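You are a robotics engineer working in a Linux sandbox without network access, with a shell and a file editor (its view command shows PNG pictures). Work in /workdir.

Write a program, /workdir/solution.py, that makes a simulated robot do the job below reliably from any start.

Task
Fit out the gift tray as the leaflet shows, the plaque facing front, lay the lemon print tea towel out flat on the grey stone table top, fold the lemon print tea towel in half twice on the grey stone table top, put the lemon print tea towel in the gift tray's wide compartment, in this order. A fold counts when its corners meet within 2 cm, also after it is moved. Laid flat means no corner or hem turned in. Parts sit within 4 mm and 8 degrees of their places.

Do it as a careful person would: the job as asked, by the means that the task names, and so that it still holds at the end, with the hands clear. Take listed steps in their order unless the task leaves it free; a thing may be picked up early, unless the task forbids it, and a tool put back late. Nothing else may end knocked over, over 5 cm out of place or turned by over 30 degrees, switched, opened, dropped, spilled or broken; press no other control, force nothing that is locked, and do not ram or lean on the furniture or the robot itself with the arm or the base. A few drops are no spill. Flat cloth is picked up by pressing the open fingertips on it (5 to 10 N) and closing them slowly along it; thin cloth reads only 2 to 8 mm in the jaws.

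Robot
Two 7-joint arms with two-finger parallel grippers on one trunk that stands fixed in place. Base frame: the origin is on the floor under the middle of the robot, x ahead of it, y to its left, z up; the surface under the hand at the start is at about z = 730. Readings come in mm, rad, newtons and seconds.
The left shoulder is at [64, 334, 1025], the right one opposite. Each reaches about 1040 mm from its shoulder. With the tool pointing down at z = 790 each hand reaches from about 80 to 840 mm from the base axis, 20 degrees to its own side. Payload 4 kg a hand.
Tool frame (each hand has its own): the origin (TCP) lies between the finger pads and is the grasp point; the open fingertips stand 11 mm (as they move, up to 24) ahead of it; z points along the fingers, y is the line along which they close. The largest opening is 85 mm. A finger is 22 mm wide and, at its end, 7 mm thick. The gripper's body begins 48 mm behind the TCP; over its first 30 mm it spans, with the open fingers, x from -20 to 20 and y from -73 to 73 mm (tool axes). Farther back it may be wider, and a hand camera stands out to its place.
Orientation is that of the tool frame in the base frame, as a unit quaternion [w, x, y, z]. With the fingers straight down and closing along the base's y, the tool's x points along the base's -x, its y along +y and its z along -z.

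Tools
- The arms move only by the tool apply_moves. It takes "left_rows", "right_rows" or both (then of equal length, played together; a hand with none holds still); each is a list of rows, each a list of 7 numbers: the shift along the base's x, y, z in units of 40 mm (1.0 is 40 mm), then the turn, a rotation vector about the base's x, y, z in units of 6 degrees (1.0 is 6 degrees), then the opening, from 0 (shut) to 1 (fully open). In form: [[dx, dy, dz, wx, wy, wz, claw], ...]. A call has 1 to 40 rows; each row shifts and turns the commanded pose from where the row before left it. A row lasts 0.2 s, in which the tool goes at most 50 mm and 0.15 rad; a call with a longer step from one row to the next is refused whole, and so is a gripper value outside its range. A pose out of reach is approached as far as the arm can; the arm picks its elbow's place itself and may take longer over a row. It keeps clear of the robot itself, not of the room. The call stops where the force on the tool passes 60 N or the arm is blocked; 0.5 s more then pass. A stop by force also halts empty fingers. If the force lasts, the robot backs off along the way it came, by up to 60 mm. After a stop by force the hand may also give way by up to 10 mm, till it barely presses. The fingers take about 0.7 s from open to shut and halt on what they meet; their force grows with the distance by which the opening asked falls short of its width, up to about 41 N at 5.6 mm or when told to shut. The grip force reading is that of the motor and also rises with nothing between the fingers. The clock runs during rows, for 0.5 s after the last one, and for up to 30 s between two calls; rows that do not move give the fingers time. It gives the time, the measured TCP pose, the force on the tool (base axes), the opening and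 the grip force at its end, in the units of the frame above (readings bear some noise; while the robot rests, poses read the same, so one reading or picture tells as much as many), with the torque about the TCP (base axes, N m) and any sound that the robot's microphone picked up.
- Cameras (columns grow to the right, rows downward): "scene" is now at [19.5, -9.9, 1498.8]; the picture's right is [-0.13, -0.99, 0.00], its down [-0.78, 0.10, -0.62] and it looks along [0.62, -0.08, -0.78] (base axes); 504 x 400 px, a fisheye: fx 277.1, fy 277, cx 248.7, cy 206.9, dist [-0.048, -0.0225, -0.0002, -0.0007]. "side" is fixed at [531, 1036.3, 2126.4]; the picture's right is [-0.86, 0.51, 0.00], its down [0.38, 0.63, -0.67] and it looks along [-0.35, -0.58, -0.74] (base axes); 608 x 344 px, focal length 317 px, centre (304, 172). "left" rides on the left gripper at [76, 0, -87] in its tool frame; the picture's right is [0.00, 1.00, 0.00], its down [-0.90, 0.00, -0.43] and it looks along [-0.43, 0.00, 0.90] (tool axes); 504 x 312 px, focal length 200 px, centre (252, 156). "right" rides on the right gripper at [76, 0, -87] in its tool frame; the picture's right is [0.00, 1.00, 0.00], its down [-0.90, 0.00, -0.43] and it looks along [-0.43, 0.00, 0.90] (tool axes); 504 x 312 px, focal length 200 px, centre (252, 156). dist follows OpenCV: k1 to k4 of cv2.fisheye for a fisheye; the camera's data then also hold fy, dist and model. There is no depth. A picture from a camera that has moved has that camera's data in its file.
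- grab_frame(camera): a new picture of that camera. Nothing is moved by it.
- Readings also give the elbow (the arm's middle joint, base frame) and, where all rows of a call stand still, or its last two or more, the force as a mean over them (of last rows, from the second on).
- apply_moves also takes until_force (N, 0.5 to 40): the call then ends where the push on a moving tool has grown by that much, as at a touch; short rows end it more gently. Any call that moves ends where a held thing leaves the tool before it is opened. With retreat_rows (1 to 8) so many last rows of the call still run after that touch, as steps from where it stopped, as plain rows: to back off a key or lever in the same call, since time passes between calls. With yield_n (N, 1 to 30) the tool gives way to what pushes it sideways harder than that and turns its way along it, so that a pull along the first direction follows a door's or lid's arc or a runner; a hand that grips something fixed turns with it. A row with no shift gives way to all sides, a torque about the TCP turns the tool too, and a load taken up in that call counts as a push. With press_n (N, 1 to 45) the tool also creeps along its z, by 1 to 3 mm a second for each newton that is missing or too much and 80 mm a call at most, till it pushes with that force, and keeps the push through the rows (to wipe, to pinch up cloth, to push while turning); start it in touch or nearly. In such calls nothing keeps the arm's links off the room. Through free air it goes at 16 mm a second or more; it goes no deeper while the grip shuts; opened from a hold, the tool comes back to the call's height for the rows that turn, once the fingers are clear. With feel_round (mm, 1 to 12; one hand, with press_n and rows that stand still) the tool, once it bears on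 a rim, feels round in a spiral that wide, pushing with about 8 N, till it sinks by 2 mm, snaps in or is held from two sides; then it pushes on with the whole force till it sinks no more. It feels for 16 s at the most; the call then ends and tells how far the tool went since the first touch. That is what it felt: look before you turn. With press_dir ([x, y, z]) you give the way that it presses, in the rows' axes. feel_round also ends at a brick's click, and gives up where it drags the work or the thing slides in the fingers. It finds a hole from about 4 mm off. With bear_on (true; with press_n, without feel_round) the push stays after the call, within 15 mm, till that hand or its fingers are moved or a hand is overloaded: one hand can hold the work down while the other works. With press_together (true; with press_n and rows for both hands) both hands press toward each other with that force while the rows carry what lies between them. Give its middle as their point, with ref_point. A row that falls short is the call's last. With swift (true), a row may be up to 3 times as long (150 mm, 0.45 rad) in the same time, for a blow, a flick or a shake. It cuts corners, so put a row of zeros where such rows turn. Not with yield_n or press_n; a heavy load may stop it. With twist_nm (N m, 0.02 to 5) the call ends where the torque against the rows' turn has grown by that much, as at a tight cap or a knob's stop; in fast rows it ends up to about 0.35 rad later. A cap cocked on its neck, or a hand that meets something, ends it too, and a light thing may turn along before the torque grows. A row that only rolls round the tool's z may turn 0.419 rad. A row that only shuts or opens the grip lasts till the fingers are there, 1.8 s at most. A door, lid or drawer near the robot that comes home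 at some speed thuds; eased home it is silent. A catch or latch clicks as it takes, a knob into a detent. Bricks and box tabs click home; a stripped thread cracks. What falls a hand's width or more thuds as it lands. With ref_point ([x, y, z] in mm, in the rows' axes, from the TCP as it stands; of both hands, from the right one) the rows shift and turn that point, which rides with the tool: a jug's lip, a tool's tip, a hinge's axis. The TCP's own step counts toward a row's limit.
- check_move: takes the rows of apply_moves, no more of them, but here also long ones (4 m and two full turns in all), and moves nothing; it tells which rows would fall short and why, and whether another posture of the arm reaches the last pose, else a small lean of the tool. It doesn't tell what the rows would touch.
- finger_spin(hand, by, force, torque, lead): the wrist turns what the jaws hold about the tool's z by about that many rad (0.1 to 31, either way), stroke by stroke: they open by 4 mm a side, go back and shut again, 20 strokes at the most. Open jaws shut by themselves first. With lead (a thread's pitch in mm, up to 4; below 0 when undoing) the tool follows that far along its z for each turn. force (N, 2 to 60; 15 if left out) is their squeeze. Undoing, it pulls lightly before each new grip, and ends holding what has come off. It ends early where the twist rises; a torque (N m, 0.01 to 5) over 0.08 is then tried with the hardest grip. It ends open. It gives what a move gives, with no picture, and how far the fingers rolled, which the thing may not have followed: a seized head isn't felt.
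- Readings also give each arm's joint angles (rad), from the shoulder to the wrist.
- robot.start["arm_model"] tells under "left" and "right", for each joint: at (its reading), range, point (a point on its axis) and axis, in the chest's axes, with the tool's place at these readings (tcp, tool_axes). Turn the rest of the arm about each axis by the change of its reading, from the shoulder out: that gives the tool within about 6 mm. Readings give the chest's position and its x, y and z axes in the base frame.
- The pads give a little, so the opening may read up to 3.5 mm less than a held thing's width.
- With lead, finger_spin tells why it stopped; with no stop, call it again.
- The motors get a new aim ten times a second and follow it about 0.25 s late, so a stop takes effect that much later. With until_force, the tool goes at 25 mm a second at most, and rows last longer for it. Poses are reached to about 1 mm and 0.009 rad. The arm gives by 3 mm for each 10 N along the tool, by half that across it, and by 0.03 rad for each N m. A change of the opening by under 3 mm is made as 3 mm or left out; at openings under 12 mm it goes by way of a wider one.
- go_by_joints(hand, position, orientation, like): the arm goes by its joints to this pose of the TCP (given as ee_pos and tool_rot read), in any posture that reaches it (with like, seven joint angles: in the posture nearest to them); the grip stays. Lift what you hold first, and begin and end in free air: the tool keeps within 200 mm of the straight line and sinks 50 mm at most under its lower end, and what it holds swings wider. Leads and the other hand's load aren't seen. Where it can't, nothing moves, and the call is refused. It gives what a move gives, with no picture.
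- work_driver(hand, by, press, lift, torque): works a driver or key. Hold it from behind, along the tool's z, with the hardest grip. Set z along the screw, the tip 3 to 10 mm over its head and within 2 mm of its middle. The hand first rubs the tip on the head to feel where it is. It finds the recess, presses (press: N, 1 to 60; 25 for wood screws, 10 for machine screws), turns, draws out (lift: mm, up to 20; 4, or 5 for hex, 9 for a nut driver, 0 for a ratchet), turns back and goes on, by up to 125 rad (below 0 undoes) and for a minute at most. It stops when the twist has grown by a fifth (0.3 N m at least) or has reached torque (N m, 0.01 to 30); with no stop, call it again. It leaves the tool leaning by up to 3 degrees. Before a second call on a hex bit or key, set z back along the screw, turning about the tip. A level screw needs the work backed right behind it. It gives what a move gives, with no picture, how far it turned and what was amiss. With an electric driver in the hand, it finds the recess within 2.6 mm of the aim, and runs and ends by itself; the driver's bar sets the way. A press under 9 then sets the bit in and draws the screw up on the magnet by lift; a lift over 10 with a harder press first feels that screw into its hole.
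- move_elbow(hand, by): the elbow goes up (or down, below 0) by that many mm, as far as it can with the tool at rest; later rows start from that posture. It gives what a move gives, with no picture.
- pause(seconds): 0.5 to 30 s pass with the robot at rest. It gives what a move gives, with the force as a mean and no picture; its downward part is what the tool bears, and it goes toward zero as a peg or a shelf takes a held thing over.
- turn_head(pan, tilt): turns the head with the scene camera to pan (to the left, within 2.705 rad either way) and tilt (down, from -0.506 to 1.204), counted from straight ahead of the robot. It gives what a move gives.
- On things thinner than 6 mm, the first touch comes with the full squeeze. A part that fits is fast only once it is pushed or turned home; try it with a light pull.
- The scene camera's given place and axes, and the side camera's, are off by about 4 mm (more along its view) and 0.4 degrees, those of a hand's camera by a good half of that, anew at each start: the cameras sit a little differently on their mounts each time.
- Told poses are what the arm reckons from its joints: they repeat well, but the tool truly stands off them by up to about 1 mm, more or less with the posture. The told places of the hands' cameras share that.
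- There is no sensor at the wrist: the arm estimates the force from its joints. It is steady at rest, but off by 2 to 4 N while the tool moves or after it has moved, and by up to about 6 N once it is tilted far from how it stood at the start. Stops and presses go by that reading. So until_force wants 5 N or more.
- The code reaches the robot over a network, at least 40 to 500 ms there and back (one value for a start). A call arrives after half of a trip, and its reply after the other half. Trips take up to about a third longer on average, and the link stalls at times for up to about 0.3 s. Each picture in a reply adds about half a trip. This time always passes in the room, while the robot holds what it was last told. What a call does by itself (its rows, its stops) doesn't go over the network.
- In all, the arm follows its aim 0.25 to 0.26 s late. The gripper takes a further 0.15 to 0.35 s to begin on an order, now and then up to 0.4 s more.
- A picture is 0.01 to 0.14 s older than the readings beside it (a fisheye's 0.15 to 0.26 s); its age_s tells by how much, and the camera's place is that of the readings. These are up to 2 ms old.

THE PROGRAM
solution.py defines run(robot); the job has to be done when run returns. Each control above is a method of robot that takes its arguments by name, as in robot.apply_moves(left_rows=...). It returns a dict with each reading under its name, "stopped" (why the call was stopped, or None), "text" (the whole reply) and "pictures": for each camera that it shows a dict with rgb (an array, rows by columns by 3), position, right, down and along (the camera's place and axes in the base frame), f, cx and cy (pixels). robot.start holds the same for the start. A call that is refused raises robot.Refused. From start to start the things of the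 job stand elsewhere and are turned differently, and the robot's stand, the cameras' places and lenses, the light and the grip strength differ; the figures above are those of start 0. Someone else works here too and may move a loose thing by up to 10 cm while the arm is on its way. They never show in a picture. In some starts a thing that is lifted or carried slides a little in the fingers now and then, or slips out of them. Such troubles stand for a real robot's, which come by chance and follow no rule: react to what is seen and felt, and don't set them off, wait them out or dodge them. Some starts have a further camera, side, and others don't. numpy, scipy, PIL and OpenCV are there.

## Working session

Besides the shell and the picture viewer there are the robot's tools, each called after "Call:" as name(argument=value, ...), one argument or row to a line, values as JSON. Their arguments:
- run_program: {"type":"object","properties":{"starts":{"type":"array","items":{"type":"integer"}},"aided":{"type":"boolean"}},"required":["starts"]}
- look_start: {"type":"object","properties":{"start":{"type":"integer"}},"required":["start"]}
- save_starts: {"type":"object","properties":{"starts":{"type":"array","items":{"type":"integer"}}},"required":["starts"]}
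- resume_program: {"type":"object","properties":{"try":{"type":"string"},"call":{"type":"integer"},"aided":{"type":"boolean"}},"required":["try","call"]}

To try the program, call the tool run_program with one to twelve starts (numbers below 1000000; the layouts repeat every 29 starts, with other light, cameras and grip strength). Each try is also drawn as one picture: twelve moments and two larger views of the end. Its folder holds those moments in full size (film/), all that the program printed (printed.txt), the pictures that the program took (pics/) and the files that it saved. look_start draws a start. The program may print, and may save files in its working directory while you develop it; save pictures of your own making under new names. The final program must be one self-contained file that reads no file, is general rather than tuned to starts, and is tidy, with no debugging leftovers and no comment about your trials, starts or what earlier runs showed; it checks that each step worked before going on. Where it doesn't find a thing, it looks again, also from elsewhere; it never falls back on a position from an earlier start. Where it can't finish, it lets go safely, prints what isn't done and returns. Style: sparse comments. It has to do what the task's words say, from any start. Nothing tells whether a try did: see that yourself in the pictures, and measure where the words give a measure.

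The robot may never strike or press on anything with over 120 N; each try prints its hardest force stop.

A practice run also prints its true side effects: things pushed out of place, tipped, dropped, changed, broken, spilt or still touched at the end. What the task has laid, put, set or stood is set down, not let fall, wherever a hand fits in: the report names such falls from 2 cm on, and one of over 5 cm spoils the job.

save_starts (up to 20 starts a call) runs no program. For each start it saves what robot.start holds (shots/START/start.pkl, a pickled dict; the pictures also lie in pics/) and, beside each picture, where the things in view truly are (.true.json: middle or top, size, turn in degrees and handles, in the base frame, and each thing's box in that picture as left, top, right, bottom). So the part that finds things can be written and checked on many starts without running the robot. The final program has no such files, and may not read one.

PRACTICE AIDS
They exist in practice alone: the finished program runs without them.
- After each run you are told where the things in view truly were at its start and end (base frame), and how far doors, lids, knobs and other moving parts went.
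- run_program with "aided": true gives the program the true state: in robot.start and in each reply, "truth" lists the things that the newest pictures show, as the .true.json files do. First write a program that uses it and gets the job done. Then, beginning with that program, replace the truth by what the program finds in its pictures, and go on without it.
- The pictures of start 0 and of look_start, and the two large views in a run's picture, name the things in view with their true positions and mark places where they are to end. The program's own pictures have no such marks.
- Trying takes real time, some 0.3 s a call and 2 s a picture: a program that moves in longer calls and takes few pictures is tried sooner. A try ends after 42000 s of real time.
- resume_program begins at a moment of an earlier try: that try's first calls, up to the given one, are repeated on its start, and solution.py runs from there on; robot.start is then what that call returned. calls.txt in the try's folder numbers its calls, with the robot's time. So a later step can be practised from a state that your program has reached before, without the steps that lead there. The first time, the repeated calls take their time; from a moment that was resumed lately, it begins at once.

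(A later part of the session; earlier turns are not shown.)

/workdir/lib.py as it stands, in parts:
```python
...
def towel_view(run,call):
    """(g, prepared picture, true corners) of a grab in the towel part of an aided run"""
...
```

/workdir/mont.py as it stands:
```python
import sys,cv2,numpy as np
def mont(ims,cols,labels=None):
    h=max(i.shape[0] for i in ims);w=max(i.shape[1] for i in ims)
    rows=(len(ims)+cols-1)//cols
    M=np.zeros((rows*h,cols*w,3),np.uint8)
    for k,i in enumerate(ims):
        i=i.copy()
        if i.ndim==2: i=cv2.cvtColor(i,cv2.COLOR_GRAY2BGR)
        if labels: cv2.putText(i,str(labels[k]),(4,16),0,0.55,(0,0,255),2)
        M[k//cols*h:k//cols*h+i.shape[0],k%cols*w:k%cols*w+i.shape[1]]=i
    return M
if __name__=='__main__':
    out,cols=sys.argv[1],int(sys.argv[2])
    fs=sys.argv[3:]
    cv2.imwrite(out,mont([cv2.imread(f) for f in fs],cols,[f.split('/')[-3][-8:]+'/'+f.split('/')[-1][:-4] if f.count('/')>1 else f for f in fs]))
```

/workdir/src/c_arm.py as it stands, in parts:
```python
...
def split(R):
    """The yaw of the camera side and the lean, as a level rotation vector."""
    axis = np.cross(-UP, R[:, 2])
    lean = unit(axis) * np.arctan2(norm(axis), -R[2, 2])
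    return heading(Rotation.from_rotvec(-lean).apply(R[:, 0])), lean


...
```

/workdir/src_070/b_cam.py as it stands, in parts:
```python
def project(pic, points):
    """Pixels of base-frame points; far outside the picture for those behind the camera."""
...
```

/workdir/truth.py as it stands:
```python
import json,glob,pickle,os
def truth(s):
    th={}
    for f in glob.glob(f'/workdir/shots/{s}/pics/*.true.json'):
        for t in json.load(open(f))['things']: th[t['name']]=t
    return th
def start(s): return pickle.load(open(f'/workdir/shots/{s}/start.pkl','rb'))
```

```bash
cd /workdir; for s in 181 182 183 184 185 186 187 188 189 190 191 192; do echo "== $s: nS=$(grep -c '^S[0-9]' runs/074_start$s/out.txt) $(sed -n '/^TOWEL/,$p' runs/074_start$s/out.txt | grep -E '^(FOLD|TRAY|X |TAKE|STOWED|DONE|END|FAILED|TIDY|UNWIND)|PD|Error|shear' | sed 's/; the commanded.*//; s/ c=\([0-9]*\)/ c\1/' | cut -c1-120 | tr '\n' '|' | tr -s ' ')"; done
```

```text
== 181: nS=28  PD the fingers get no hold on the towel| PD the towel slips out of the fingers| shear 1|FOLD1 [230,319,229,314] 0.98 [1,3] [3,0] gap [9,32] c415|FOLD2 [229,160,229,160] 0.99 [15,6] gap 30 c447|X stow the corners of the fold do not meet| PD the towel slips out of the fingers| PD the towel slips out of the fingers|FAILED Late()|
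== 182: nS=25  PD a thing slips out of the fingers| PD a thing slips out of the fingers| PD the towel slips out of the fingers| shear -20|FOLD1 [226,317,224,316] 0.98 [3,4] [3,-1] gap [4,28] c605|FOLD2 [231,159,227,160] 0.98 [28,14] gap 25 c640|X stow the corners of the fold do not meet|FAILED Late()|
== 183: nS=25  PD a thing slips out of the fingers| shear -16|FOLD1 [229,322,226,316] 0.99 [1,7] [0,3] gap [7,11] c401|FOLD2 [232,162,225,159] 0.98 [8,14] gap 28 c435|X stow the corners of the fold do not meet| PD a thing slips out of the fingers| shear -11|FOLD1 [226,324,225,320] 0.99 [0,6] [-1,-3] gap [8,28] c613|FOLD2 [232,161,227,162] 0.97 [8,4] gap 29 c650|FOLD2 [232,162,227,162] 0.97 [10,4] gap 29 c677|TRAY 1.00 [223,133,189,161] [8,1] gap 30 [[-134,-82,7],[-139,-77,7],[-136,-80,13],[-118,-78,29]] 44 c702|STOWED c702 r=7595|DONE c741 r=7848|END gap 31 [[-136,-84,7],[-141,-80,7],[-139,-83,13],[-119,-82,29]]|
== 184: nS=0 TRAY FAILED the plaque is not to be seen c247|
== 185: nS=8  shear 3|FOLD1 [226,320,218,310] 0.97 [0,0] [-1,-11] gap [4,13] c276|FOLD2 [229,156,221,161] 0.97 [10,3] gap 12 c312|FOLD2 [227,156,223,162] 0.97 [10,6] gap 12 c338|TRAY 1.00 [227,132,216,165] [13,6] gap 13 [[-127,-99,10],[-114,-102,12],[-118,-102,7],[-123,-105,10]] 45 c363|STOWED c363 r=2875|DONE c390 r=3092|END gap 13 [[-125,-105,10],[-113,-107,12],[-117,-107,7],[-121,-111,10]]|
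== 186: nS=24  shear 17|FOLD1 [227,319,226,320] 0.99 [1,7] [1,1] gap [6,33] c309|FOLD2 [229,159,227,163] 0.99 [18,4] gap 32 c343|X stow the corners of the fold do not meet| shear -9|FOLD1 [230,315,223,321] 0.98 [1,6] [1,3] gap [8,30] c541|FOLD2 [232,152,224,148] 0.94 [7,11] gap 29 c575|FOLD2 [232,154,223,148] 0.94 [7,10] gap 29 c598|TRAY 1.00 [221,145,213,164] [6,3] gap 12 [[-127,-100,8],[-120,-102,7],[-122,-96,17],[-125,-104,10]] 50 c623|STOWED c623 r=6291|DONE c652 r=6455|END gap 11 [[-128,-102,8],[-121,-105,7],[-122,-100,17],[-127,-106,10]]|
== 187: nS=20  shear -12|FOLD1 [228,321,226,324] 0.99 [1,10] [1,1] gap [4,12] c326|FOLD2 [231,161,223,163] 0.98 [11,8] gap 19 c362|FOLD2 [231,160,223,163] 0.98 [11,8] gap 19 c371|TRAY 1.00 [227,149,201,155] [25,11] gap 27 [[-142,-97,7],[-142,-91,9],[-130,-93,12],[-122,-84,20]] 57 c396|X stow the towel does not lie neatly in the wide compartment|TAKE OUT|TRAY 1.00 [227,149,203,155] [25,11] gap 27 [[-142,-97,7],[-142,-91,9],[-130,-93,12],[-122,-84,20]] 57 c399|TRAY 0.00 [81,117,205,168] [99,41] gap 413 [[-365,-133,1],[-598,12,12],[-545,-137,3],[-224,-163,10]] 39 c409| PD the fingers get no hold on the towel|FAILED Late()|
== 188: nS=12  shear 2|FOLD1 [226,315,227,317] 0.98 [-1,3] [-1,-3] gap [6,7] c338|FOLD2 [230,160,221,159] 0.98 [7,7] gap 9 c372|FOLD2 [229,162,219,158] 0.98 [7,4] gap 9 c395|TRAY 1.00 [226,144,212,162] [10,7] gap 11 [[-120,-101,13],[-124,-104,12],[-128,-104,8],[-123,-110,7]] 40 c421|STOWED c421 r=2839|DONE c460 r=3031|END gap 10 [[-118,-105,13],[-122,-108,12],[-126,-107,8],[-121,-113,7]]|
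== 189: nS=0 TRAY FAILED the yellow cup is not to be seen c283|
== 190: nS=9  shear -2|FOLD1 [225,317,226,320] 0.98 [0,13] [1,0] gap [10,11] c314|FOLD2 [228,160,225,163] 0.98 [10,10] gap 11 c348|FOLD2 [228,160,224,161] 0.99 [8,7] gap 11 c371|TRAY 1.00 [223,149,207,166] [11,10] gap 14 [[-125,-104,7],[-111,-108,7],[-117,-97,13],[-122,-106,10]] 40 c397|STOWED c397 r=2645|DONE c426 r=2888|END gap 15 [[-124,-103,7],[-110,-106,7],[-116,-96,13],[-122,-105,10]]|
== 191: nS=12  shear 11|FOLD1 [230,318,227,318] 0.99 [3,4] [0,1] gap [3,6] c332|FOLD2 [230,159,227,161] 0.99 [14,6] gap 13 c366|FOLD2 [229,160,223,160] 0.98 [13,3] gap 13 c390|TRAY 1.00 [229,120,204,185] [8,11] gap 48 [[-131,-100,7],[-85,-85,7],[-119,-92,12],[-131,-88,12]] 46 c416|STOWED c416 r=3164|DONE c444 r=3313|END gap 48 [[-130,-108,7],[-85,-92,7],[-118,-101,13],[-130,-96,12]]|
== 192: nS=21  shear -0|FOLD1 [230,319,227,322] 0.98 [1,10] [0,-1] gap [14,22] c397|FOLD2 [229,163,231,163] 0.98 [10,14] gap 13 c433|X stow the corners of the fold do not meet| PD a thing slips out of the fingers| shear -17|FOLD1 [229,319,221,316] 0.98 [3,4] [0,3] gap [8,9] c569|FOLD2 [230,158,220,160] 0.98 [13,10] gap 17 c605|FOLD2 [230,160,223,161] 0.97 [11,10] gap 18 c616|TRAY 1.00 [228,138,207,154] [13,3] gap 15 [[-130,-95,11],[-121,-97,18],[-126,-103,7],[-131,-97,7]] 54 c642|STOWED c642 r=6195|DONE c659 r=6271|END gap 15 [[-129,-97,11],[-120,-99,18],[-125,-106,7],[-130,-99,7]]|
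```

```bash
cd /workdir && for s in 181 182 183 186 192; do echo "== $s"; grep -E '^S[0-9]|FOLD1|shear' runs/074_start$s/out.txt | grep -B3 FOLD1 | grep -v '^--' | sed 's/ t=.* r=[0-9]*//; s/, /,/g; s/ 8[45]\.[0-9] 8[45]\.[0-9]//' | cut -c1-175; done; cat sb.py | head -30
```

```text
== 181
S12r a=0.99 n=4 [296,445,297,435] [3,7,3,9] hem=1.00 c=397 [[377,516,8],[413,73,1],[115,46,1],[82,478,22]] 0.97
   shear 1
S13r a=0.52 n=2 c=415 [[141,8,1],[133,11,3],[42,307,1],[71,294,1]] 0.51
FOLD1 [230,319,229,314] 0.98 [1,3] [3,0] gap [9,32] c=415
== 182
S21r a=1.00 n=4 [300,434,301,435] [8,6,2,2] hem=1.00 c=588 [[50,311,1],[81,-121,18],[372,-128,1],[357,308,1]] 0.98
   shear -20
S22r a=0.51 n=2 c=605 [[52,162,5],[62,142,21],[113,-143,5],[116,-142,3]] 0.5
FOLD1 [226,317,224,316] 0.98 [3,4] [3,-1] gap [4,28] c=605
== 183
S9r a=1.00 n=4 [303,451,307,446] [3,4,3,2] hem=1.00 c=384 [[378,-138,6],[390,312,13],[82,331,1],[75,-119,1]] 0.98
   shear -16
S10r a=0.52 n=2 c=401 [[187,-172,9],[194,-174,1],[115,130,1],[111,125,3]] 0.51
FOLD1 [229,322,226,316] 0.99 [1,7] [0,3] gap [7,11] c=401
S21r a=1.01 n=4 [307,439,303,448] [6,3,9,3] hem=1.00 c=596 [[53,323,7],[52,-125,2],[362,-130,1],[352,302,24]] 0.97
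   shear -11
S22r a=0.52 n=2 c=613 [[116,129,1],[111,133,6],[182,-172,2],[201,-153,1]] 0.51
FOLD1 [226,324,225,320] 0.99 [0,6] [-1,-3] gap [8,28] c=613
== 186
S6r a=1.00 n=4 [309,438,312,445] [3,2,3,5] hem=1.00 c=290 [[51,61,1],[55,514,1],[366,517,8],[364,76,1]] 0.98
   shear 17
S7r a=0.52 n=2 c=309 [[48,354,1],[76,336,1],[104,43,1],[98,43,3]] 0.51
FOLD1 [227,319,226,320] 0.99 [1,7] [1,1] gap [6,33] c=309
S20r a=1.00 n=4 [312,450,296,439] [3,3,2,9] hem=1.00 c=521 [[12,97,1],[39,528,15],[333,532,8],[328,81,1]] 0.98
   shear -9
S21r a=0.52 n=2 c=541 [[52,353,1],[76,334,1],[108,41,1],[100,42,3]] 0.52
FOLD1 [230,315,223,321] 0.98 [1,6] [1,3] gap [8,30] c=541
== 192
S7r a=1.02 n=4 [311,444,307,446] [3,5,3,2] hem=1.00 c=376 [[49,-67,1],[52,384,1],[365,386,1],[364,-61,1]] 0.99
   shear -0
S8r a=0.52 n=2 c=397 [[70,180,3],[80,171,1],[146,-135,1],[125,-128,2]] 0.51
FOLD1 [230,319,227,322] 0.98 [1,10] [0,-1] gap [14,22] c=397
S17r a=1.01 n=4 [310,450,307,441] [3,1,2,3] hem=1.00 c=550 [[351,-132,6],[382,318,2],[70,342,1],[43,-100,1]] 0.99
   shear -17
S18r a=0.51 n=2 c=569 [[120,-130,7],[125,-133,1],[72,173,1],[75,182,1]] 0.51
FOLD1 [229,319,221,316] 0.98 [3,4] [0,3] gap [8,9] c=569
"""sb.py RUN scale cols start:first-last[:cam] ...: grabbed pictures of several starts"""
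from lib import *
k=float(sys.argv[2]); sel=[]
for a in sys.argv[4:]:
    s,r,*cam=a.split(':'); run=f'{sys.argv[1]}_start{s}'; lo,hi=map(int,(r+'-'+r).split('-')[:2]); L=pickle.load(open(f'runs/{run}/log.pkl','rb'))
    fs=[f for f in sorted(glob.glob(f'runs/{run}/pics/*.png')) if not os.path.basename(f).startswith('000')]
    idx=[i+1 for i,e in enumerate(L) if e[0]=='grab_frame']
    if len(fs)!=len(idx): print('count',len(fs),len(idx))
    sel+=[(f,f'{s} {c} {f[-9:-4]}') for f,c in zip(fs[-len(idx):],idx) if lo<=c<=hi and (not cam or cam[0] in f.split('/')[-1])]
cv2.imwrite('v/b.png',mont([cv2.resize(cv2.imread(f)[20:280,62:442],None,fx=k,fy=k,interpolation=cv2.INTER_AREA) for f,c in sel],int(sys.argv[3]),[c for f,c in sel]))
```

```bash
cd /workdir && cat src/t_cloth.py; cat lib.py t40.py | head -60
```

```text
LONG, SHORT = 450.0, 314.0
STITCH, STRIPE, INSET, FLAP = 3.0, 14.0, 17.0, 53.0


def left_of(d):
    return np.cross(UP, d)


def unburnt(pic):
    """The picture with what is too bright for the camera counted as very bright."""
    colour = pic["colour"].copy()
    burnt = pic["rgb"][..., :2].min(-1) >= 249
    colour[burnt] *= np.maximum(1.35 / colour[burnt, :1], 1)
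    return dict(pic, colour=colour)


def cloth_mask(colour, usable, step):
    """The towel and its stripe. Where glare takes the cream away, cloth is what is lighter than the table nearby."""
    light, yellow, red = tints(colour, 0.7)
    cream = opened((yellow > 0.13) & (red < 0.045) & (light > 0.3) & usable, 1)
    lemon = opened((yellow > 0.45) & (red < 0.03 + 0.08 * yellow) & usable, 1)
    bare = (usable & ~near(cream | (yellow < -0.16), 35 / step) & (light > 0.6)).astype(np.float32)
    ground = cv2.GaussianBlur(colour[..., 0] * bare, (0, 0), 25 / step) + 1e-4
    ground /= cv2.GaussianBlur(bare, (0, 0), 25 / step) + 1e-4
    bright = (colour[..., 0] > 1.13 * np.maximum(ground, 1)) & usable
    around = cv2.morphologyEx(colour[..., 0], cv2.MORPH_CLOSE, disc(9 / step))
    stripe = (yellow < 0.03) & (colour[..., 0] < 0.72 * around) & closed(cream | bright, 9 / step)
    stripe |= (yellow < -0.2) & usable & near(cream | bright, 7 / step)
    glare = bright & (near(stripe, 11 / step) | near(lemon, 24 / step) | (yellow > 0.045) & near(lemon, 75 / step))
    parts = [b for b in blobs(closed(cream | stripe | lemon | glare, 2)) if (b & lemon).sum() > 300 / step ** 2]
    if not parts:
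        raise Trouble("the towel is not in view")
    mask = opened(ndimage.binary_fill_holes(parts[0]), 2)
    return mask, stripe & mask


def outline_of(sheet, mask):
    """Evenly spaced points round a mask, with the mask to their left."""
    rim = max(cv2.findContours(mask.astype(np.uint8), cv2.RETR_EXTERNAL, cv2.CHAIN_APPROX_NONE)[0], key=len)
    line = sheet.point(ndimage.gaussian_filter1d(rim[:, 0, ::-1].astype(float), 1.5, axis=0, mode="wrap"))
    if np.cross(line, np.roll(line, -1, 0))[:, 2].sum() < 0:
        line = line[::-1]
    line = np.vstack([line, line[:1]])
    arc = np.r_[0, np.cumsum(np.linalg.norm(np.diff(line, axis=0), axis=1))]
    return np.stack([np.interp(np.arange(0, arc[-1], STITCH), arc, line[:, i]) for i in range(3)], 1)


class Nook:
    """A point of the outline with the ways onward and back from it; true for a corner of the towel itself."""

    def __init__(self, index, tip, onward, back, true):
        self.index, self.tip, self.onward, self.back, self.true = index, tip, onward, back, true
        self.inward = unit(onward + back + 0.2 * left_of(onward - back))


class Line:
    """Two points to hang the towel from, left and right as seen toward its nearer end, with the flap between them and that end."""

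    def __init__(self, left, right, flap, cost):
        self.ends, self.flap, self.cost = (left, right), flap, cost
        wide = norm(left - right) > SHORT + 10
        self.width, self.length = (LONG, SHORT) if wide else (SHORT, LONG)


class Cloth:
    """The towel as it shows from above: its outline, where that is a hem with its blue stripe, and its corners."""

    def __init__(self, sheet, colour, seen, allowed):
        self.sheet, self.colour, self.seen = sheet, colour, seen
        self.mask, self.stripe = cloth_mask(colour, seen & allowed, sheet.step)
        self.area = self.mask.sum() * sheet.step ** 2
        self.middle = sheet.points[self.mask].mean(0)
        self.depth = cv2.distanceTransform(self.mask.astype(np.uint8), cv2.DIST_L2, 5) * sheet.step
        self.outline = outline_of(sheet, self.mask)
        way = unit(self.shifted(4) - self.shifted(-4))
        inside = self.outline + np.arange(5, 22, 1.5)[:, None, None] * left_of(way)
        striped = sheet.sample(self.stripe, inside).max(0) > 0.4
        self.hemmed = ndimage.uniform_filter1d(striped.astype(float), 11, mode="wrap") > 0.55
        a, b = unit(self.outline - self.shifted(-13)), unit(self.shifted(13) - self.outline)
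        self.bend = np.degrees(np.arctan2(np.cross(a, b)[:, 2], (a * b).sum(1)))
        peaks = (self.bend > 52) & (self.bend == ndimage.maximum_filter1d(self.bend, 41, mode="wrap"))
        self.tips = [self.nook_at(k) for k in np.flatnonzero(peaks)]
        self.corners = [nook for nook in self.tips if nook.true]

    def shifted(self, count):
        return np.roll(self.outline, -count, 0)

    def nook_at(self, k):
        n, runs = len(self.outline), (np.arange(3, 24), -np.arange(3, 24))
        ways = [unit(self.outline[(k + run[15:]) % n].mean(0) - self.outline[(k + run[:5]) % n].mean(0)) for run in runs]
        true = min(self.hemmed[(k + run) % n].mean() for run in runs) > 0.7
        return Nook(k, self.outline[k], *ways, bool(true))

    def hem_lines(self):
        """For each end of the towel, the line nearest to it that joins two straight hems, if there is one."""
        spots = np.flatnonzero(ndimage.minimum_filter1d(self.hemmed, 19, mode="wrap") & (abs(self.bend) < 16))
        if not len(spots):
            return
        points, ways = self.outline[spots], unit(self.shifted(10) - self.shifted(-10))[spots]
        along, across = (np.einsum("knx,kx->kn", self.outline - points[:, None], axis) for axis in (ways, left_of(ways)))
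        ahead, behind = ((sense * along * (across < 45)).max(1) for sense in (1, -1))
        chords, forward = points - points[:, None], unit(ways[:, None] - ways)
        skew = abs((unit(chords) * forward).sum(-1))
        fits = (ways @ ways.T < -0.85) & ((chords * left_of(forward)).sum(-1) > 220) & (skew < 0.2)
        fits &= (np.minimum(ahead[:, None], behind) >= FLAP) & (np.maximum(ahead[:, None], behind) < 0.36 * (ahead + behind))
        while fits.any():
            i, j = np.unravel_index(np.where(fits, ahead[:, None] + behind + 100 * skew, np.inf).argmin(), fits.shape)
            end = np.roll(self.hemmed, -spots[i])[:(spots[j] - spots[i]) % len(self.outline)]
            sharp = sum(norm(corner.tip - points[k]) < 80 and self.blunt(corner) < 10 for corner in self.corners for k in (i, j))
            flap = max(ahead[i], behind[j])
            yield Line(*(points[k] + INSET * left_of(ways[k]) for k in (j, i)), flap, flap / 20 - 2 * sharp - 3 * end.mean())
            fits &= forward @ forward[i, j] < 0.7

    def tip_lines(self, opening):
        """Lines between two outermost points; good ones are long, have little cloth ahead and hems behind them."""
        n, run = len(self.outline), np.arange(5, 40)
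        for j, i in {tuple(int(np.argmax(self.outline @ direction(yaw + off))) for off in (50, -50)) for yaw in range(0, 360, 15)}:
            left, right = self.outline[[j, i]]
            forward = left_of(unit(right - left))
            worth = min(norm(left - right), SHORT) - max(norm(left - right) - LONG, 0) * 3 - 2 * ((self.outline - left) @ forward).max()
            worth += 90 * (self.hemmed[(j + run) % n].mean() + self.hemmed[i - run].mean())
            worth += 60 * sum(norm(corner.tip - tip) < 25 for corner in self.corners for tip in (left, right))
            yield Line(*(self.room_for(tip, forward, opening) for tip in (left, right)), 0, 20 - worth / 40)

    def room_for(self, tip, way, opening):
        """The point nearest to a tip at which both open fingertips stand on the cloth."""
        grid = np.stack(np.meshgrid(np.arange(-90, 91, 2.0), np.arange(-90, 91, 2.0), [0.0]), -1).reshape(-1, 3)
        feet = np.array([s * (opening / 2 + 6) * way + t * 9 * left_of(way) for s in (-1, 1) for t in (-1, 1)])
        depth = self.sheet.sample(self.depth, tip + grid[:, None] + feet).min(1)
        return tip + grid[np.argmin(np.linalg.norm(grid, axis=1) + 1000 * (depth < 2))]

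    def box(self):
        """The least rectangle round the outline: its frame, with y the axis nearer to the base's y, and its size."""
        middle, size, angle = cv2.minAreaRect(self.outline[:, :2].astype(np.float32))
        quarters = int(round(angle / 90))
        return Place(at(middle, self.middle[2]), angle - 90 * quarters), np.roll(size, quarters)

    def quad(self):
        """The four outermost points: near right, far right, far left, near left."""
        flat = self.box()[0].into(self.outline)
        return self.outline[np.argmax(flat[:, :2] @ np.array([[-1, 1, 1, -1], [-1, -1, 1, 1]]), 0)]

    def squared(self):
        """The same corners, taken where the sides next to them would meet."""
        quad, corners = self.quad(), []
        for corner, before, after in zip(quad, np.roll(quad, 1, 0), np.roll(quad, -1, 0)):
            ways = unit([before - corner, after - corner])
            normals = np.array([left_of(way) for way in ways])[:, :2]
            points = np.array([self.rim(corner + 32 * way, inward)[:2] for way, inward in zip(ways, ways[::-1])])
            corners.append(at(np.linalg.pinv(normals) @ (normals * points).sum(1), corner[2]))
        return np.array(corners)

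    def rim(self, point, inward):
        """Where the line through a point close to the outline crosses it."""
        line = self.outline - point
        close = (abs(line @ left_of(inward)) < 9) & (abs(line @ inward) < 60)
        return point + inward * (np.median(line[close] @ inward) if close.any() else 0)

    def outermost(self, point, way, radius):
        """The point of the outline round this one that lies farthest this way."""
        close = self.outline[np.linalg.norm(self.outline - point, axis=1) < radius]
        best = max(close, key=lambda p: p @ way, default=point)
        return best if norm(best - point) < radius - 2 * STITCH else point

    def across(self, a, b, inset):
        """On the line through two points close to the outline, the two that lie this far within it."""
        return np.array([self.rim(p, unit(q - p)) + inset * unit(q - p) for p, q in ((a, b), (b, a))])

    def recess(self, k):
        """How far the corner of the top layer, known by its stripe, stays behind this one of the four outermost."""
        corner, after, _, before = np.roll(self.squared(), -k, 0)
        ways, depths, offsets = unit([before - corner, after - corner]), np.arange(5, 62.0), []
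        for way, inward in zip(ways, ways[::-1]):
            share = self.sheet.sample(self.stripe, corner + depths[:, None, None] * inward + np.arange(36, 68.0)[:, None] * way).mean(1)
            offsets.append(max(depths[share > 0.45], default=np.inf) - STRIPE)
        return 1.4 * np.array(offsets)

    def blunt(self, corner):
        """How far a corner stays behind the point where its two hems would meet."""
        n = len(self.outline)
        a, b = (self.outline[(corner.index + run) % n].mean(0) for run in (np.arange(8, 24), -np.arange(8, 24)))
        normals = np.array([left_of(corner.onward), left_of(corner.back)])[:, :2]
        meet = np.linalg.lstsq(normals, [normals[0] @ a[:2], normals[1] @ b[:2]], rcond=None)[0]
        return float((corner.tip[:2] - meet) @ corner.inward[:2])

    def is_open(self):
        return len(self.corners) == 4 and self.hemmed.mean() > 0.9 and self.area > 0.6 * LONG * SHORT

    def gathers(self):
        """For an open towel: by how much its most gathered side is short, and two points between which to pull that out."""
        tips = np.array([corner.tip - self.blunt(corner) * corner.inward for corner in self.corners])
        sides = np.linalg.norm(np.roll(tips, -1, 0) - tips, axis=1)
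        short = np.maximum(np.roll([LONG, SHORT] * 2, int(sides[1::2].sum() > sides[::2].sum())) - sides, 1)
        k = short.argmax()
        a, b, c, d = np.roll(tips, -k, 0)
        share = max(short[k - 2] / (short[k] + short[k - 2]), 0.1)
        return short[k], self.across(a + share * (d - a), b + share * (c - b), 10)

    def is_oblong(self, size, slack):
        corners = self.squared()
        sides = np.linalg.norm(np.roll(corners, -1, 0) - corners, axis=1)
        return abs(sides - np.tile(size, 2)).max() < slack and abs(self.area / self.box()[1].prod() - 1) < 0.14

    def lies_flat(self, slack=9.0):
        return self.is_open() and self.hemmed.mean() > 0.98 and max(map(self.blunt, self.corners)) < 10 and self.gathers()[0] < slack
import glob,json,pickle,os,sys
exec(''.join(open(f).read() for f in sorted(glob.glob('/workdir/src/[a-y]_*.py'))))
from mont import mont
from truth import truth,start
def loadpic(f):
    p=json.load(open(f[:-4]+'.json'))
    p={k:(np.array(v,float) if isinstance(v,list) else v) for k,v in p.items()}
    p['rgb']=cv2.imread(f)[...,::-1].copy()
    return p
def lastrun(k=-1): return sorted(glob.glob('/workdir/runs/*'),key=lambda f:int(os.path.basename(f).split('_')[0]))[k]
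def ortho(pic,c,half,res,z):
    a=np.arange(-half,half,res)
    X,Y=np.meshgrid(c[0]-a,c[1]-a,indexing='ij')
    uv=project(pic,np.stack([X,Y,X*0+z],-1)).astype(np.float32)
    return cv2.remap(pic['rgb'],uv[...,0],uv[...,1],cv2.INTER_CUBIC)[...,::-1].copy()
def tbl(s):
    T=truth(s%29)['grey stone table top']; y=T['yaw']-90; return Place(at(T['top'],730)-400*direction(y),y)
def rpose(r,h):
    w,x,y,z=r[h+'_tool_rot']; return np.array(r[h+'_ee_pos']),Rotation.from_quat([x,y,z,w]).as_matrix()
class Still:
    def __init__(s,st): s.start=st
def replay(run,cls,s=None):
    """yields (g, camera, prepared picture, log entry) for each grab_frame of a run"""
    s=int(run.split('start')[1]) if s is None else s; g=cls(Still(start(s%29))); L=pickle.load(open(f'/workdir/runs/{run}/log.pkl','rb'))
    fs=[f for f in sorted(glob.glob(f'/workdir/runs/{run}/pics/*.png')) if not os.path.basename(f).startswith('000')]; k=0; out=[]
    for e in L:
        g.now.update(e[2])
        if e[0]=='grab_frame':
            if k<len(fs): out.append((e[1]['camera'],fs[k],dict(g.now),e))
            k+=1
    return g,out
def prep(g,o): g.now=o[2]; return g.prepared(o[0],loadpic(o[1]))
def err(a,b): return np.r_[b.into(a.origin)[:2],wrap(a.yaw-b.yaw)].round(1).tolist() if a is not None else None
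def plc(o): return Place(at(o['centre'],730),o['yaw'])
NAMES={'divider':'tray divider','plaque':'gift plaque','candle':'citrus candle','green cup':'green gift cup','yellow cup':'yellow gift cup','blue cup':'blue gift cup'}
def tagged(run,cls=None):
    """(g, tag, prepared picture getter, truth) for the right camera's pictures of an aided tray run"""
    s=int(run.split('start')[1]); g,F=replay(run,cls or Finder); g.set_table(tbl(s)); L=pickle.load(open(f'/workdir/runs/{run}/log.pkl','rb'))
    g.mount=next((e[2]['mount'] for e in L if 'mount' in e[2]),np.zeros(6)); T=dict(truth(s%29))
    for o in F:
        T.update({t['name']:t for t in o[3][2].get('truth',[])})
        if o[0]!='right': continue
        g.set_tray(plc(T['wooden gift tray'])); g.set_board(plc(T['cup board']))
        if 'right' not in g.grey: prep(g,o)
        yield g,o[3][2].get('tag',('',)),(lambda o=o:remounted(prep(g,o),g.mount)),dict(T)
L1=lambda v,n=0:str(np.round(np.nan_to_num(v,posinf=99),n).astype(int if n==0 else float).tolist()).replace(' ','')
def towel_view(run,call):
    """(g, prepared picture, true corners) of a grab in the towel part of an aided run"""
    s=int(run.split('start')[1].split('_')[0]); Lg=pickle.load(open(f'/workdir/runs/{run}/log.pkl','rb'))
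    fs=[f for f in sorted(glob.glob(f'/workdir/runs/{run}/pics/*.png')) if not os.path.basename(f).startswith('000')]
    idx=[i+1 for i,e in enumerate(Lg) if e[0]=='grab_frame']; fs=fs[-len(idx):]; g=Packer(Still(start(s%29)))
    for e in Lg[:call]: g.now.update(e[2])
    e=Lg[call-1]; S=e[2]['state']; g.set_table(Place(*S['table'])); g.set_tray(Place(*S['tray'])); g.set_board(Place(*S['board'])); g.leaflet=Place(*S['leaflet'])
    g.solids["leaflet"]=[easel(g.leaflet,(-215,-104,-50),(215,96,270),26)]; g.mount=np.array(S['mount'],float); g.grey={k:np.array(v) for k,v in S['grey'].items()}; g.pack=S.get('pack') and Place(*S['pack'])
    t=[o for o in e[2].get('truth') or [] if 'towel' in o['name']]
    return g,g.prepared(e[1]['camera'],loadpic(fs[idx.index(call)])),np.array(t[0]['own_corners']) if t else None
import pickle,re,sys,numpy as np,glob
def corners(Lg,c):
    for e in Lg[:c][::-1]:
        for o in e[2].get('truth') or []:
```

```bash
cd /workdir && cat > t60.py <<'EOF'
"""t60.py RUN cols start:call:corner ...: zoom on a true corner"""
from lib import *
ims=[];names=[]
for a in sys.argv[3:]:
    s,c,k=map(int,a.split(':')); run=f'{sys.argv[1]}_start{s}'
    g,pic,co=towel_view(run,c); uv=project(pic,co); u,v=uv[k]; Z=5; R=26
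    M=np.array([[Z,0,-Z*(u-R)],[0,Z,-Z*(v-R)]]); im=cv2.warpAffine(pic['rgb'][...,::-1].copy(),M,(2*R*Z,2*R*Z),flags=cv2.INTER_CUBIC)
    for i,q in enumerate(uv): cv2.circle(im,tuple(int(x) for x in M@np.r_[q,1]),3,(0,0,255) if i==k else (0,255,0),1)
    ims.append(im); names.append(a+' z%d'%(co[k][2]-730))
cv2.imwrite('v/b.png',mont(ims,int(sys.argv[2]),names))
EOF
python3 t60.py 074 6 181:397:3 182:588:1 183:596:3 186:290:1 186:521:1 192:376:3 181:415:3 182:605:1 183:613:3 186:309:1 186:541:1 192:397:3
```

```text
(no output)
```

View /workdir/v/b.png

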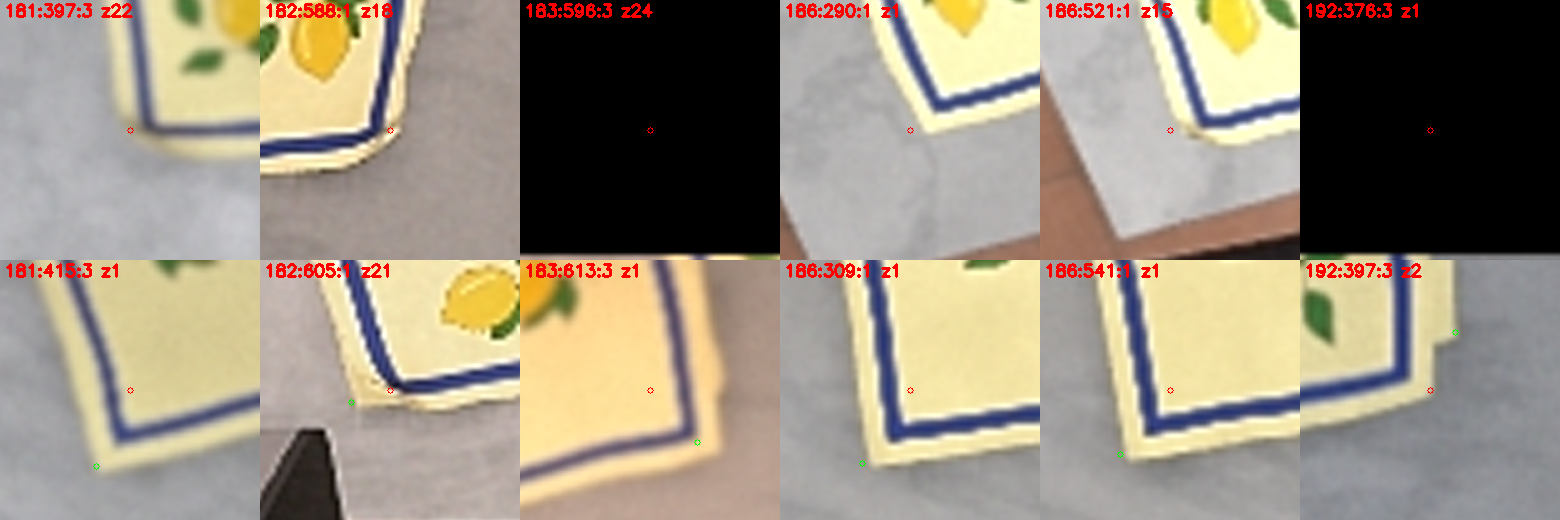

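```bash
cd /workdir && cat > t61.py <<'EOF'
import re,sys,glob,numpy as np
for d in sorted(glob.glob(f'runs/{sys.argv[1]}_start*')):
    out=[]
    for l in open(d+'/out.txt'):
        m=re.match(r'S(\d+)r .*t=(\d+).*(\[\[.*\]\]) ([\d.]+)',l)
        if m and float(m[4])>0.72:
            c=np.array(eval(m[3])); a=np.cross(c[2]-c[0],c[3]-c[1])[2]
            out.append('%s%s%d:%s'%(m[1],'+' if a>0 else '-',float(m[4])*100,','.join(map(str,c[:,2]))))
        elif l.startswith('FOLD1'): out.append('F'+l.split('gap')[1].split()[0])
    if out: print(d[-3:],' '.join(out))
EOF
python3 t61.py 074; python3 t61.py 070
```

```text
181 10-98:9,1,1,22 11-98:8,1,1,22 12-97:8,1,1,22 F[9,32] 21-79:1,1,14,1 22-76:4,1,1,15 23-84:2,1,1,20 24-98:1,1,1,19 25-75:18,1,1,19 26-91:1,1,1,19 27-95:6,1,1,19 28-97:5,1,1,15
182 19+74:6,2,1,1 20+84:1,19,1,1 21+98:1,18,1,1 F[4,28]
183 3+73:1,5,-99,1 8+91:7,21,1,1 9+98:6,13,1,1 F[7,11] 18+90:1,4,12,16 19+85:4,1,4,25 20+86:6,2,1,24 21+97:7,2,1,24 F[8,28]
185 3+82:1,1,1,3 4+100:1,1,1,4 F[4,13]
186 4-78:1,5,6,1 5-83:2,1,8,1 6-98:1,1,8,1 F[6,33] 17-85:1,14,3,9 18-75:1,17,8,1 19-94:1,15,8,1 20-98:1,15,8,1 F[8,30]
187 4+85:1,1,2,11 5+100:1,1,1,11 F[4,12]
188 4-90:1,1,1,1 5-76:1,1,11,1 6-95:1,1,1,1 7-98:1,1,1,1 8-100:1,1,1,1 F[6,7]
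190 4-81:1,1,1,3 5-100:1,1,1,2 F[10,11]
191 4-83:1,11,8,3 5-78:1,1,1,1 6-75:1,1,1,1 7-94:1,1,1,1 8-96:1,1,1,1 F[3,6]
192 5-73:17,1,1,4 6-86:1,1,2,1 7-99:1,1,1,1 F[14,22] 15+88:8,5,3,1 16+84:6,3,1,1 17+99:6,2,1,1 F[8,9]Traceback (most recent call last):
  File "/workdir/t61.py", line 9, in <module>
    elif l.startswith('FOLD1'): out.append('F'+l.split('gap')[1].split()[0])
                                               ~~~~~~~~~~~~~~^^^
IndexError: list index out of range
```

```bash
cd /workdir && sed -i "s/out.append('F'+l.split('gap')\[1\].split()\[0\])/out.append('F'+l[5:].strip()[-22:].replace(' ',''))/" t61.py; python3 t61.py 070; for r in 022 034; do python3 t61.py $r | cut -c1-150; done
```

```text
145 5-85:1,1,2,1 6-76:1,15,1,1 9-82:1,9,1,1 10-81:1,12,1,1 11-87:1,12,1,1 12-98:2,12,1,1 F313,320]17.0c=404 F315,317]24.0c=426 22+79:1,1,3,35 23-86:6,4,1,1 24-77:1,8,1,1 25-94:1,7,1,1 26-86:2,8,1,1 27-100:2,8,1,1 F316,319]17.0c=691
147 3+86:1,7,1,2 4+75:3,2,1,2 5+97:1,3,1,2 6+99:1,6,1,2 F313,326]15.0c=294 15-75:1,1,1,1 16-93:1,1,1,1 17-99:1,1,1,1 24-80:3,1,1,1 25-96:3,1,1,1 26-98:3,1,1,1 F314,324]18.0c=688
149 3+85:-15,15,1,1 4+86:1,14,1,2 5+97:1,14,1,2 6+99:1,14,1,6 9+85:1,14,1,1 10+100:1,14,1,2 20+89:4,9,11,1 21+83:2,1,3,1 22+76:2,10,1,1 23+97:1,10,2,1 24+98:1,9,3,1 30+86:1,10,3,1 31+78:9,10,7,1 32+96:1,11,5,1 33+96:1,11,6,1
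150 10-75:5,6,1,1 11-75:1,1,1,1 12-96:1,1,1,1 13-98:1,1,1,1 14-100:1,1,1,1 15-98:1,1,1,1 16-84:1,1,1,1 17-75:1,4,1,1 18-95:1,4,1,1 19-99:1,7,1,1 F313,321]16.0c=490 28+92:1,2,1,12 29+84:5,1,4,12 30+98:6,1,3,12 31+98:4,1,3,12 F305,314]13.0c=741
151 4-80:1,1,1,24 5-84:1,1,3,1 6-100:1,1,1,1 F315,322]16.0c=317 15+77:1,1,3,1 16+77:1,1,4,1 17+84:1,1,5,1 18+78:1,1,3,1 19+99:1,1,4,-19 20+73:1,1,4,1 21+84:1,1,3,1 22+100:1,1,4,1 23+100:1,1,4,1 F316,318]17.0c=638 29-88:3,10,1,14 30-77:4,11,1,16 31-94:4,14,1,13 32-97:4,15,1,15 F313,319]16.0c=804
152 4+77:1,1,1,7 5+83:1,1,2,7 6+98:1,1,1,6 F313,316]12.0c=295
153 4-82:20,5,1,1 5-75:1,1,1,1 6-77:1,1,1,1 7-90:1,1,1,1 8-100:1,1,1,1 F316,317]16.0c=344
155 3+77:1,5,6,2 4+86:1,5,11,4 5+86:14,5,1,4 6+97:11,5,1,4 F311,322]19.0c=335
156 14-78:4,1,16,3
t58 9+100:6,1,1,1 F0,305,306,313,314]
t59 5-84:1,1,5,1 11-89:11,4,1,1
t62 3+74:1,1,1,5 4+73:1,1,1,5 5+94:1,3,1,1 6+95:1,3,1,1 7+96:1,3,1,1 8+100:1,4,1,4 F5,316,316,317,317]
t66 5+96:1,3,4,3 F6,309,314,314,319]
t76 6+95:1,3,1,1 7+100:1,2,1,1 F8,308,310,314,316]
t86 5+96:1,1,1,2 6+98:1,1,1,1 8+99:1,1,1,1 F5,310,311,312,313]
116 5+86:1,1,1,2 6+87:1,1,1,2 7+85:1,1,1,3 8+85:1,1,1,2
118 3+79:1,11,2,4 4+90:2,8,1,8 5+82:3,10,4,4 6+81:8,10,6,4 7+85:2,10,1,5 8+78:1,10,2,3 9+85:2,10,1,5
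120 4+89:1,13,1,2 5+83:1,14,1,2 7+73:1,11,1,1
125 7-78:1,1,4,1 9-88:1,1,1,1 10-78:1,1,4,1
126 3+83:1,12,4,2 4+88:1,11,1,3 5+84:1,11,4,2 7+76:1,11,3,1
```

```bash
cd /workdir && cat x8.py | head -30; cat src/a_rig.py | sed -n 55,162p; cat fk2.py | head -40
```

```text
@guarded
def run(robot):
    g=resumed(robot,Y); g.verbose=1; g.homes={'tray':g.tray}
    try: g.second_fold(18); g.stow(40)
    except Trouble: g.put_down()
    P('r=%.0f'%(time.time()-T0)); g.take_out(); g.view_bed(); P('r=%.0f'%(time.time()-T0))
    g.park('right',30); g.park('left',30); h='left'; j=g.joints(h)
    for q in ([0,0,0,1.5,0,0,0],[1.4,0,1.4,1.5,1.4,0,-1.4],[2.8,0,2.8,1.5,2.8,0,-2.8],[2.8,-.5,2.8,1.5,2.8,-1.1,-2.8]):
        p,R=g.arm[h].pose(np.array(q)); g.call('go_by_joints',hand=h,position=p.tolist(),like=q,orientation=np.roll(Rotation.from_matrix(R).as_quat(),1).tolist()); P(L(g.joints(h)))
    g.wait(h); P('r=%.0f'%(time.time()-T0)); g.unwind('right',0)

def at(p, z):
    return np.array([p[0], p[1], z], float)


def turn(axis, degrees):
    return Rotation.from_rotvec(unit(axis) * np.radians(degrees)).as_matrix()


def rotvec(R):
    return Rotation.from_matrix(R).as_rotvec()


def tool(yaw, pitch=0.0, roll=0.0):
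    """Fingers down, camera side toward yaw; pitch swings the fingertips toward the camera side."""
    down = np.diag([1.0, -1.0, -1.0])
    return turn(UP, yaw) @ turn([0, 1, 0], -pitch) @ turn([1, 0, 0], roll) @ down


class Rig:
    """The robot, with its newest readings and the poses that were last commanded."""

    def __init__(self, robot):
        self.robot = robot
        self.now = dict(robot.start)
        self.aim = {h: self.pose(h) for h in HANDS}
        self.claw = {h: float(np.clip(self.width(h) / JAW, 0, 1)) for h in HANDS}

    def call(self, name, **args):
        reply = getattr(self.robot, name)(**args)
        self.now.update(reply)
        self.reply = reply
        return reply

    def pos(self, h):
        return np.array(self.now[h + "_ee_pos"], float)

    def rot(self, h):
        w, x, y, z = self.now[h + "_tool_rot"]
        return Rotation.from_quat([x, y, z, w]).as_matrix()

    def pose(self, h):
        return self.pos(h), self.rot(h)

    def width(self, h):
        return float(self.now[h + "_gripper_width"])

    def force(self, h):
        return np.array(self.now[h + "_contact_force"], float)

    def joints(self, h):
        return np.array(self.now[h + "_joint angles"], float)

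    def play(self, tracks, **options):
        """Plays equally long lists of (position, rotation, claw), one entry a row."""
        n = len(next(iter(tracks.values())))
        for i in range(0, n, 40):
            rows = {}
            for h, track in tracks.items():
                p0, R0 = self.aim[h]
                rows[h + "_rows"] = []
                for p, R, claw in track[i:i + 40]:
                    row = [*((p - p0) / 40), *(np.degrees(rotvec(R @ R0.T)) / 6), np.clip(claw, 0, 1)]
                    rows[h + "_rows"].append([round(float(v), 5) for v in row])
                    p0, R0 = p, R
                self.aim[h], self.claw[h] = (p0, R0), claw
            reply = self.call("apply_moves", **rows, **options)
            stopped, short = reply["stopped"], "out of reach" in reply["text"]
            if short and not all(self.there(h, *self.aim[h], 10, 5) for h in tracks):
                stopped = stopped or "out of reach"
            if stopped or short or "press_n" in options:
                for h in tracks:
                    self.aim[h] = self.pose(h)
            if stopped and "left the tool" in stopped:
                raise Slipped("a thing slips out of the fingers")
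            if stopped:
                return stopped
        return None

    def move(self, goals, step=45.0, swing=8.0, **options):
        """Moves one or both hands through equally many waypoints (position, rotation[, claw])."""
        tracks = {h: [] for h in goals}
        last = {h: (*self.aim[h], self.claw[h]) for h in goals}
        for k in range(len(next(iter(goals.values())))):
            legs, n = {}, 1
            for h, way in goals.items():
                p0, R0, c0 = last[h]
                p = p0 if way[k][0] is None else np.asarray(way[k][0], float)
                R = R0 if way[k][1] is None else way[k][1]
                c = way[k][2] if len(way[k]) > 2 else c0
                w = rotvec(R @ R0.T)
                n = max(n, int(np.ceil(norm(p - p0) / step)), int(np.ceil(np.degrees(norm(w)) / swing)))
                legs[h], last[h] = (p0, R0, p, w, c), (p, R, c)
            for h, (p0, R0, p, w, c) in legs.items():
                for t in np.arange(1, n + 1) / n:
                    tracks[h].append((p0 + t * (p - p0), Rotation.from_rotvec(t * w).as_matrix() @ R0, c))
        return self.play(tracks, **options)

    def go(self, h, p=None, R=None, claw=None, **options):
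        return self.move({h: [(p, R, self.claw[h] if claw is None else claw)]}, **options)

    def grip(self, hands, opening, rows=1, **options):
        hands = [hands] if isinstance(hands, str) else hands
        return self.play({h: [(*self.aim[h], c) for c in np.linspace(self.claw[h], opening / JAW, rows + 1)[1:]]
                          for h in hands}, **options)

    def frame(self, camera):
        return self.call("grab_frame", camera=camera)["pictures"][camera]
"""runs the towel part of solution.py (a resume build) against the kinematic stand-in"""
from fake import *
os.makedirs('/tmp/fk',exist_ok=True); os.chdir('/tmp/fk')
G=runpy.run_path('/workdir/solution.py'); G=G['resumed'].__globals__; S=G['STATE']; form=[(240,0),(157,225)]
b=Bot(S['s']%29,lambda b:form); b.go_by_joints=lambda **a:b.reply(); am=b.apply_moves
def moves(**a):
    am(**a)
    for h in lib.HANDS: b.now[h+'_gripper_width']=max(b.now[h+'_gripper_width'],4.1)
    return b.reply(stopped='touch' if a.get('until_force',99)<10 else None)
b.apply_moves=moves
G['TRUTH']['towel']=dict(name='towel',own_corners=np.zeros((4,3)),lies_open=0,top_z=0)
class Z(G['Y']):
    def view_bed(s,t=None,*a):
        form[0]=b.table.into(s.bed.origin if t is None else t)[:2]
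        if t is None: form[1]=(157,225) if s.n>3 else (157,212) if s.n>1 else (90,150)
        return super().view_bed(t,*a)
    def folded(s,size,*a): form[1]=np.array(size)/2; return super().folded(size,*a)
    def view_tray(s): form[0]=b.table.into(s.tray.out([-46,0,0]))[:2]; return super().view_tray()
    def find_tray(s): pass
    def slide(s,*a): return G['Slider'].slide(s,*a)
g=G['resumed'](b,Z); g.homes={'tray':g.tray,'board':g.board}; g.verbose=1
try:
    g.pack_towel(); g.take_out(); g.loosen(g.view_bed()); g.unwind('left',0); g.wait('left'); g.wait('right'); g.grip(lib.HANDS,0); g.put_down(); g.wait('left'); g.grip('left',0); g.put_down(); g.tidy()
finally: print(''.join(l[:90].rstrip()+'\n' for l in open('out.txt') if l[:3] not in('   ',)))
```

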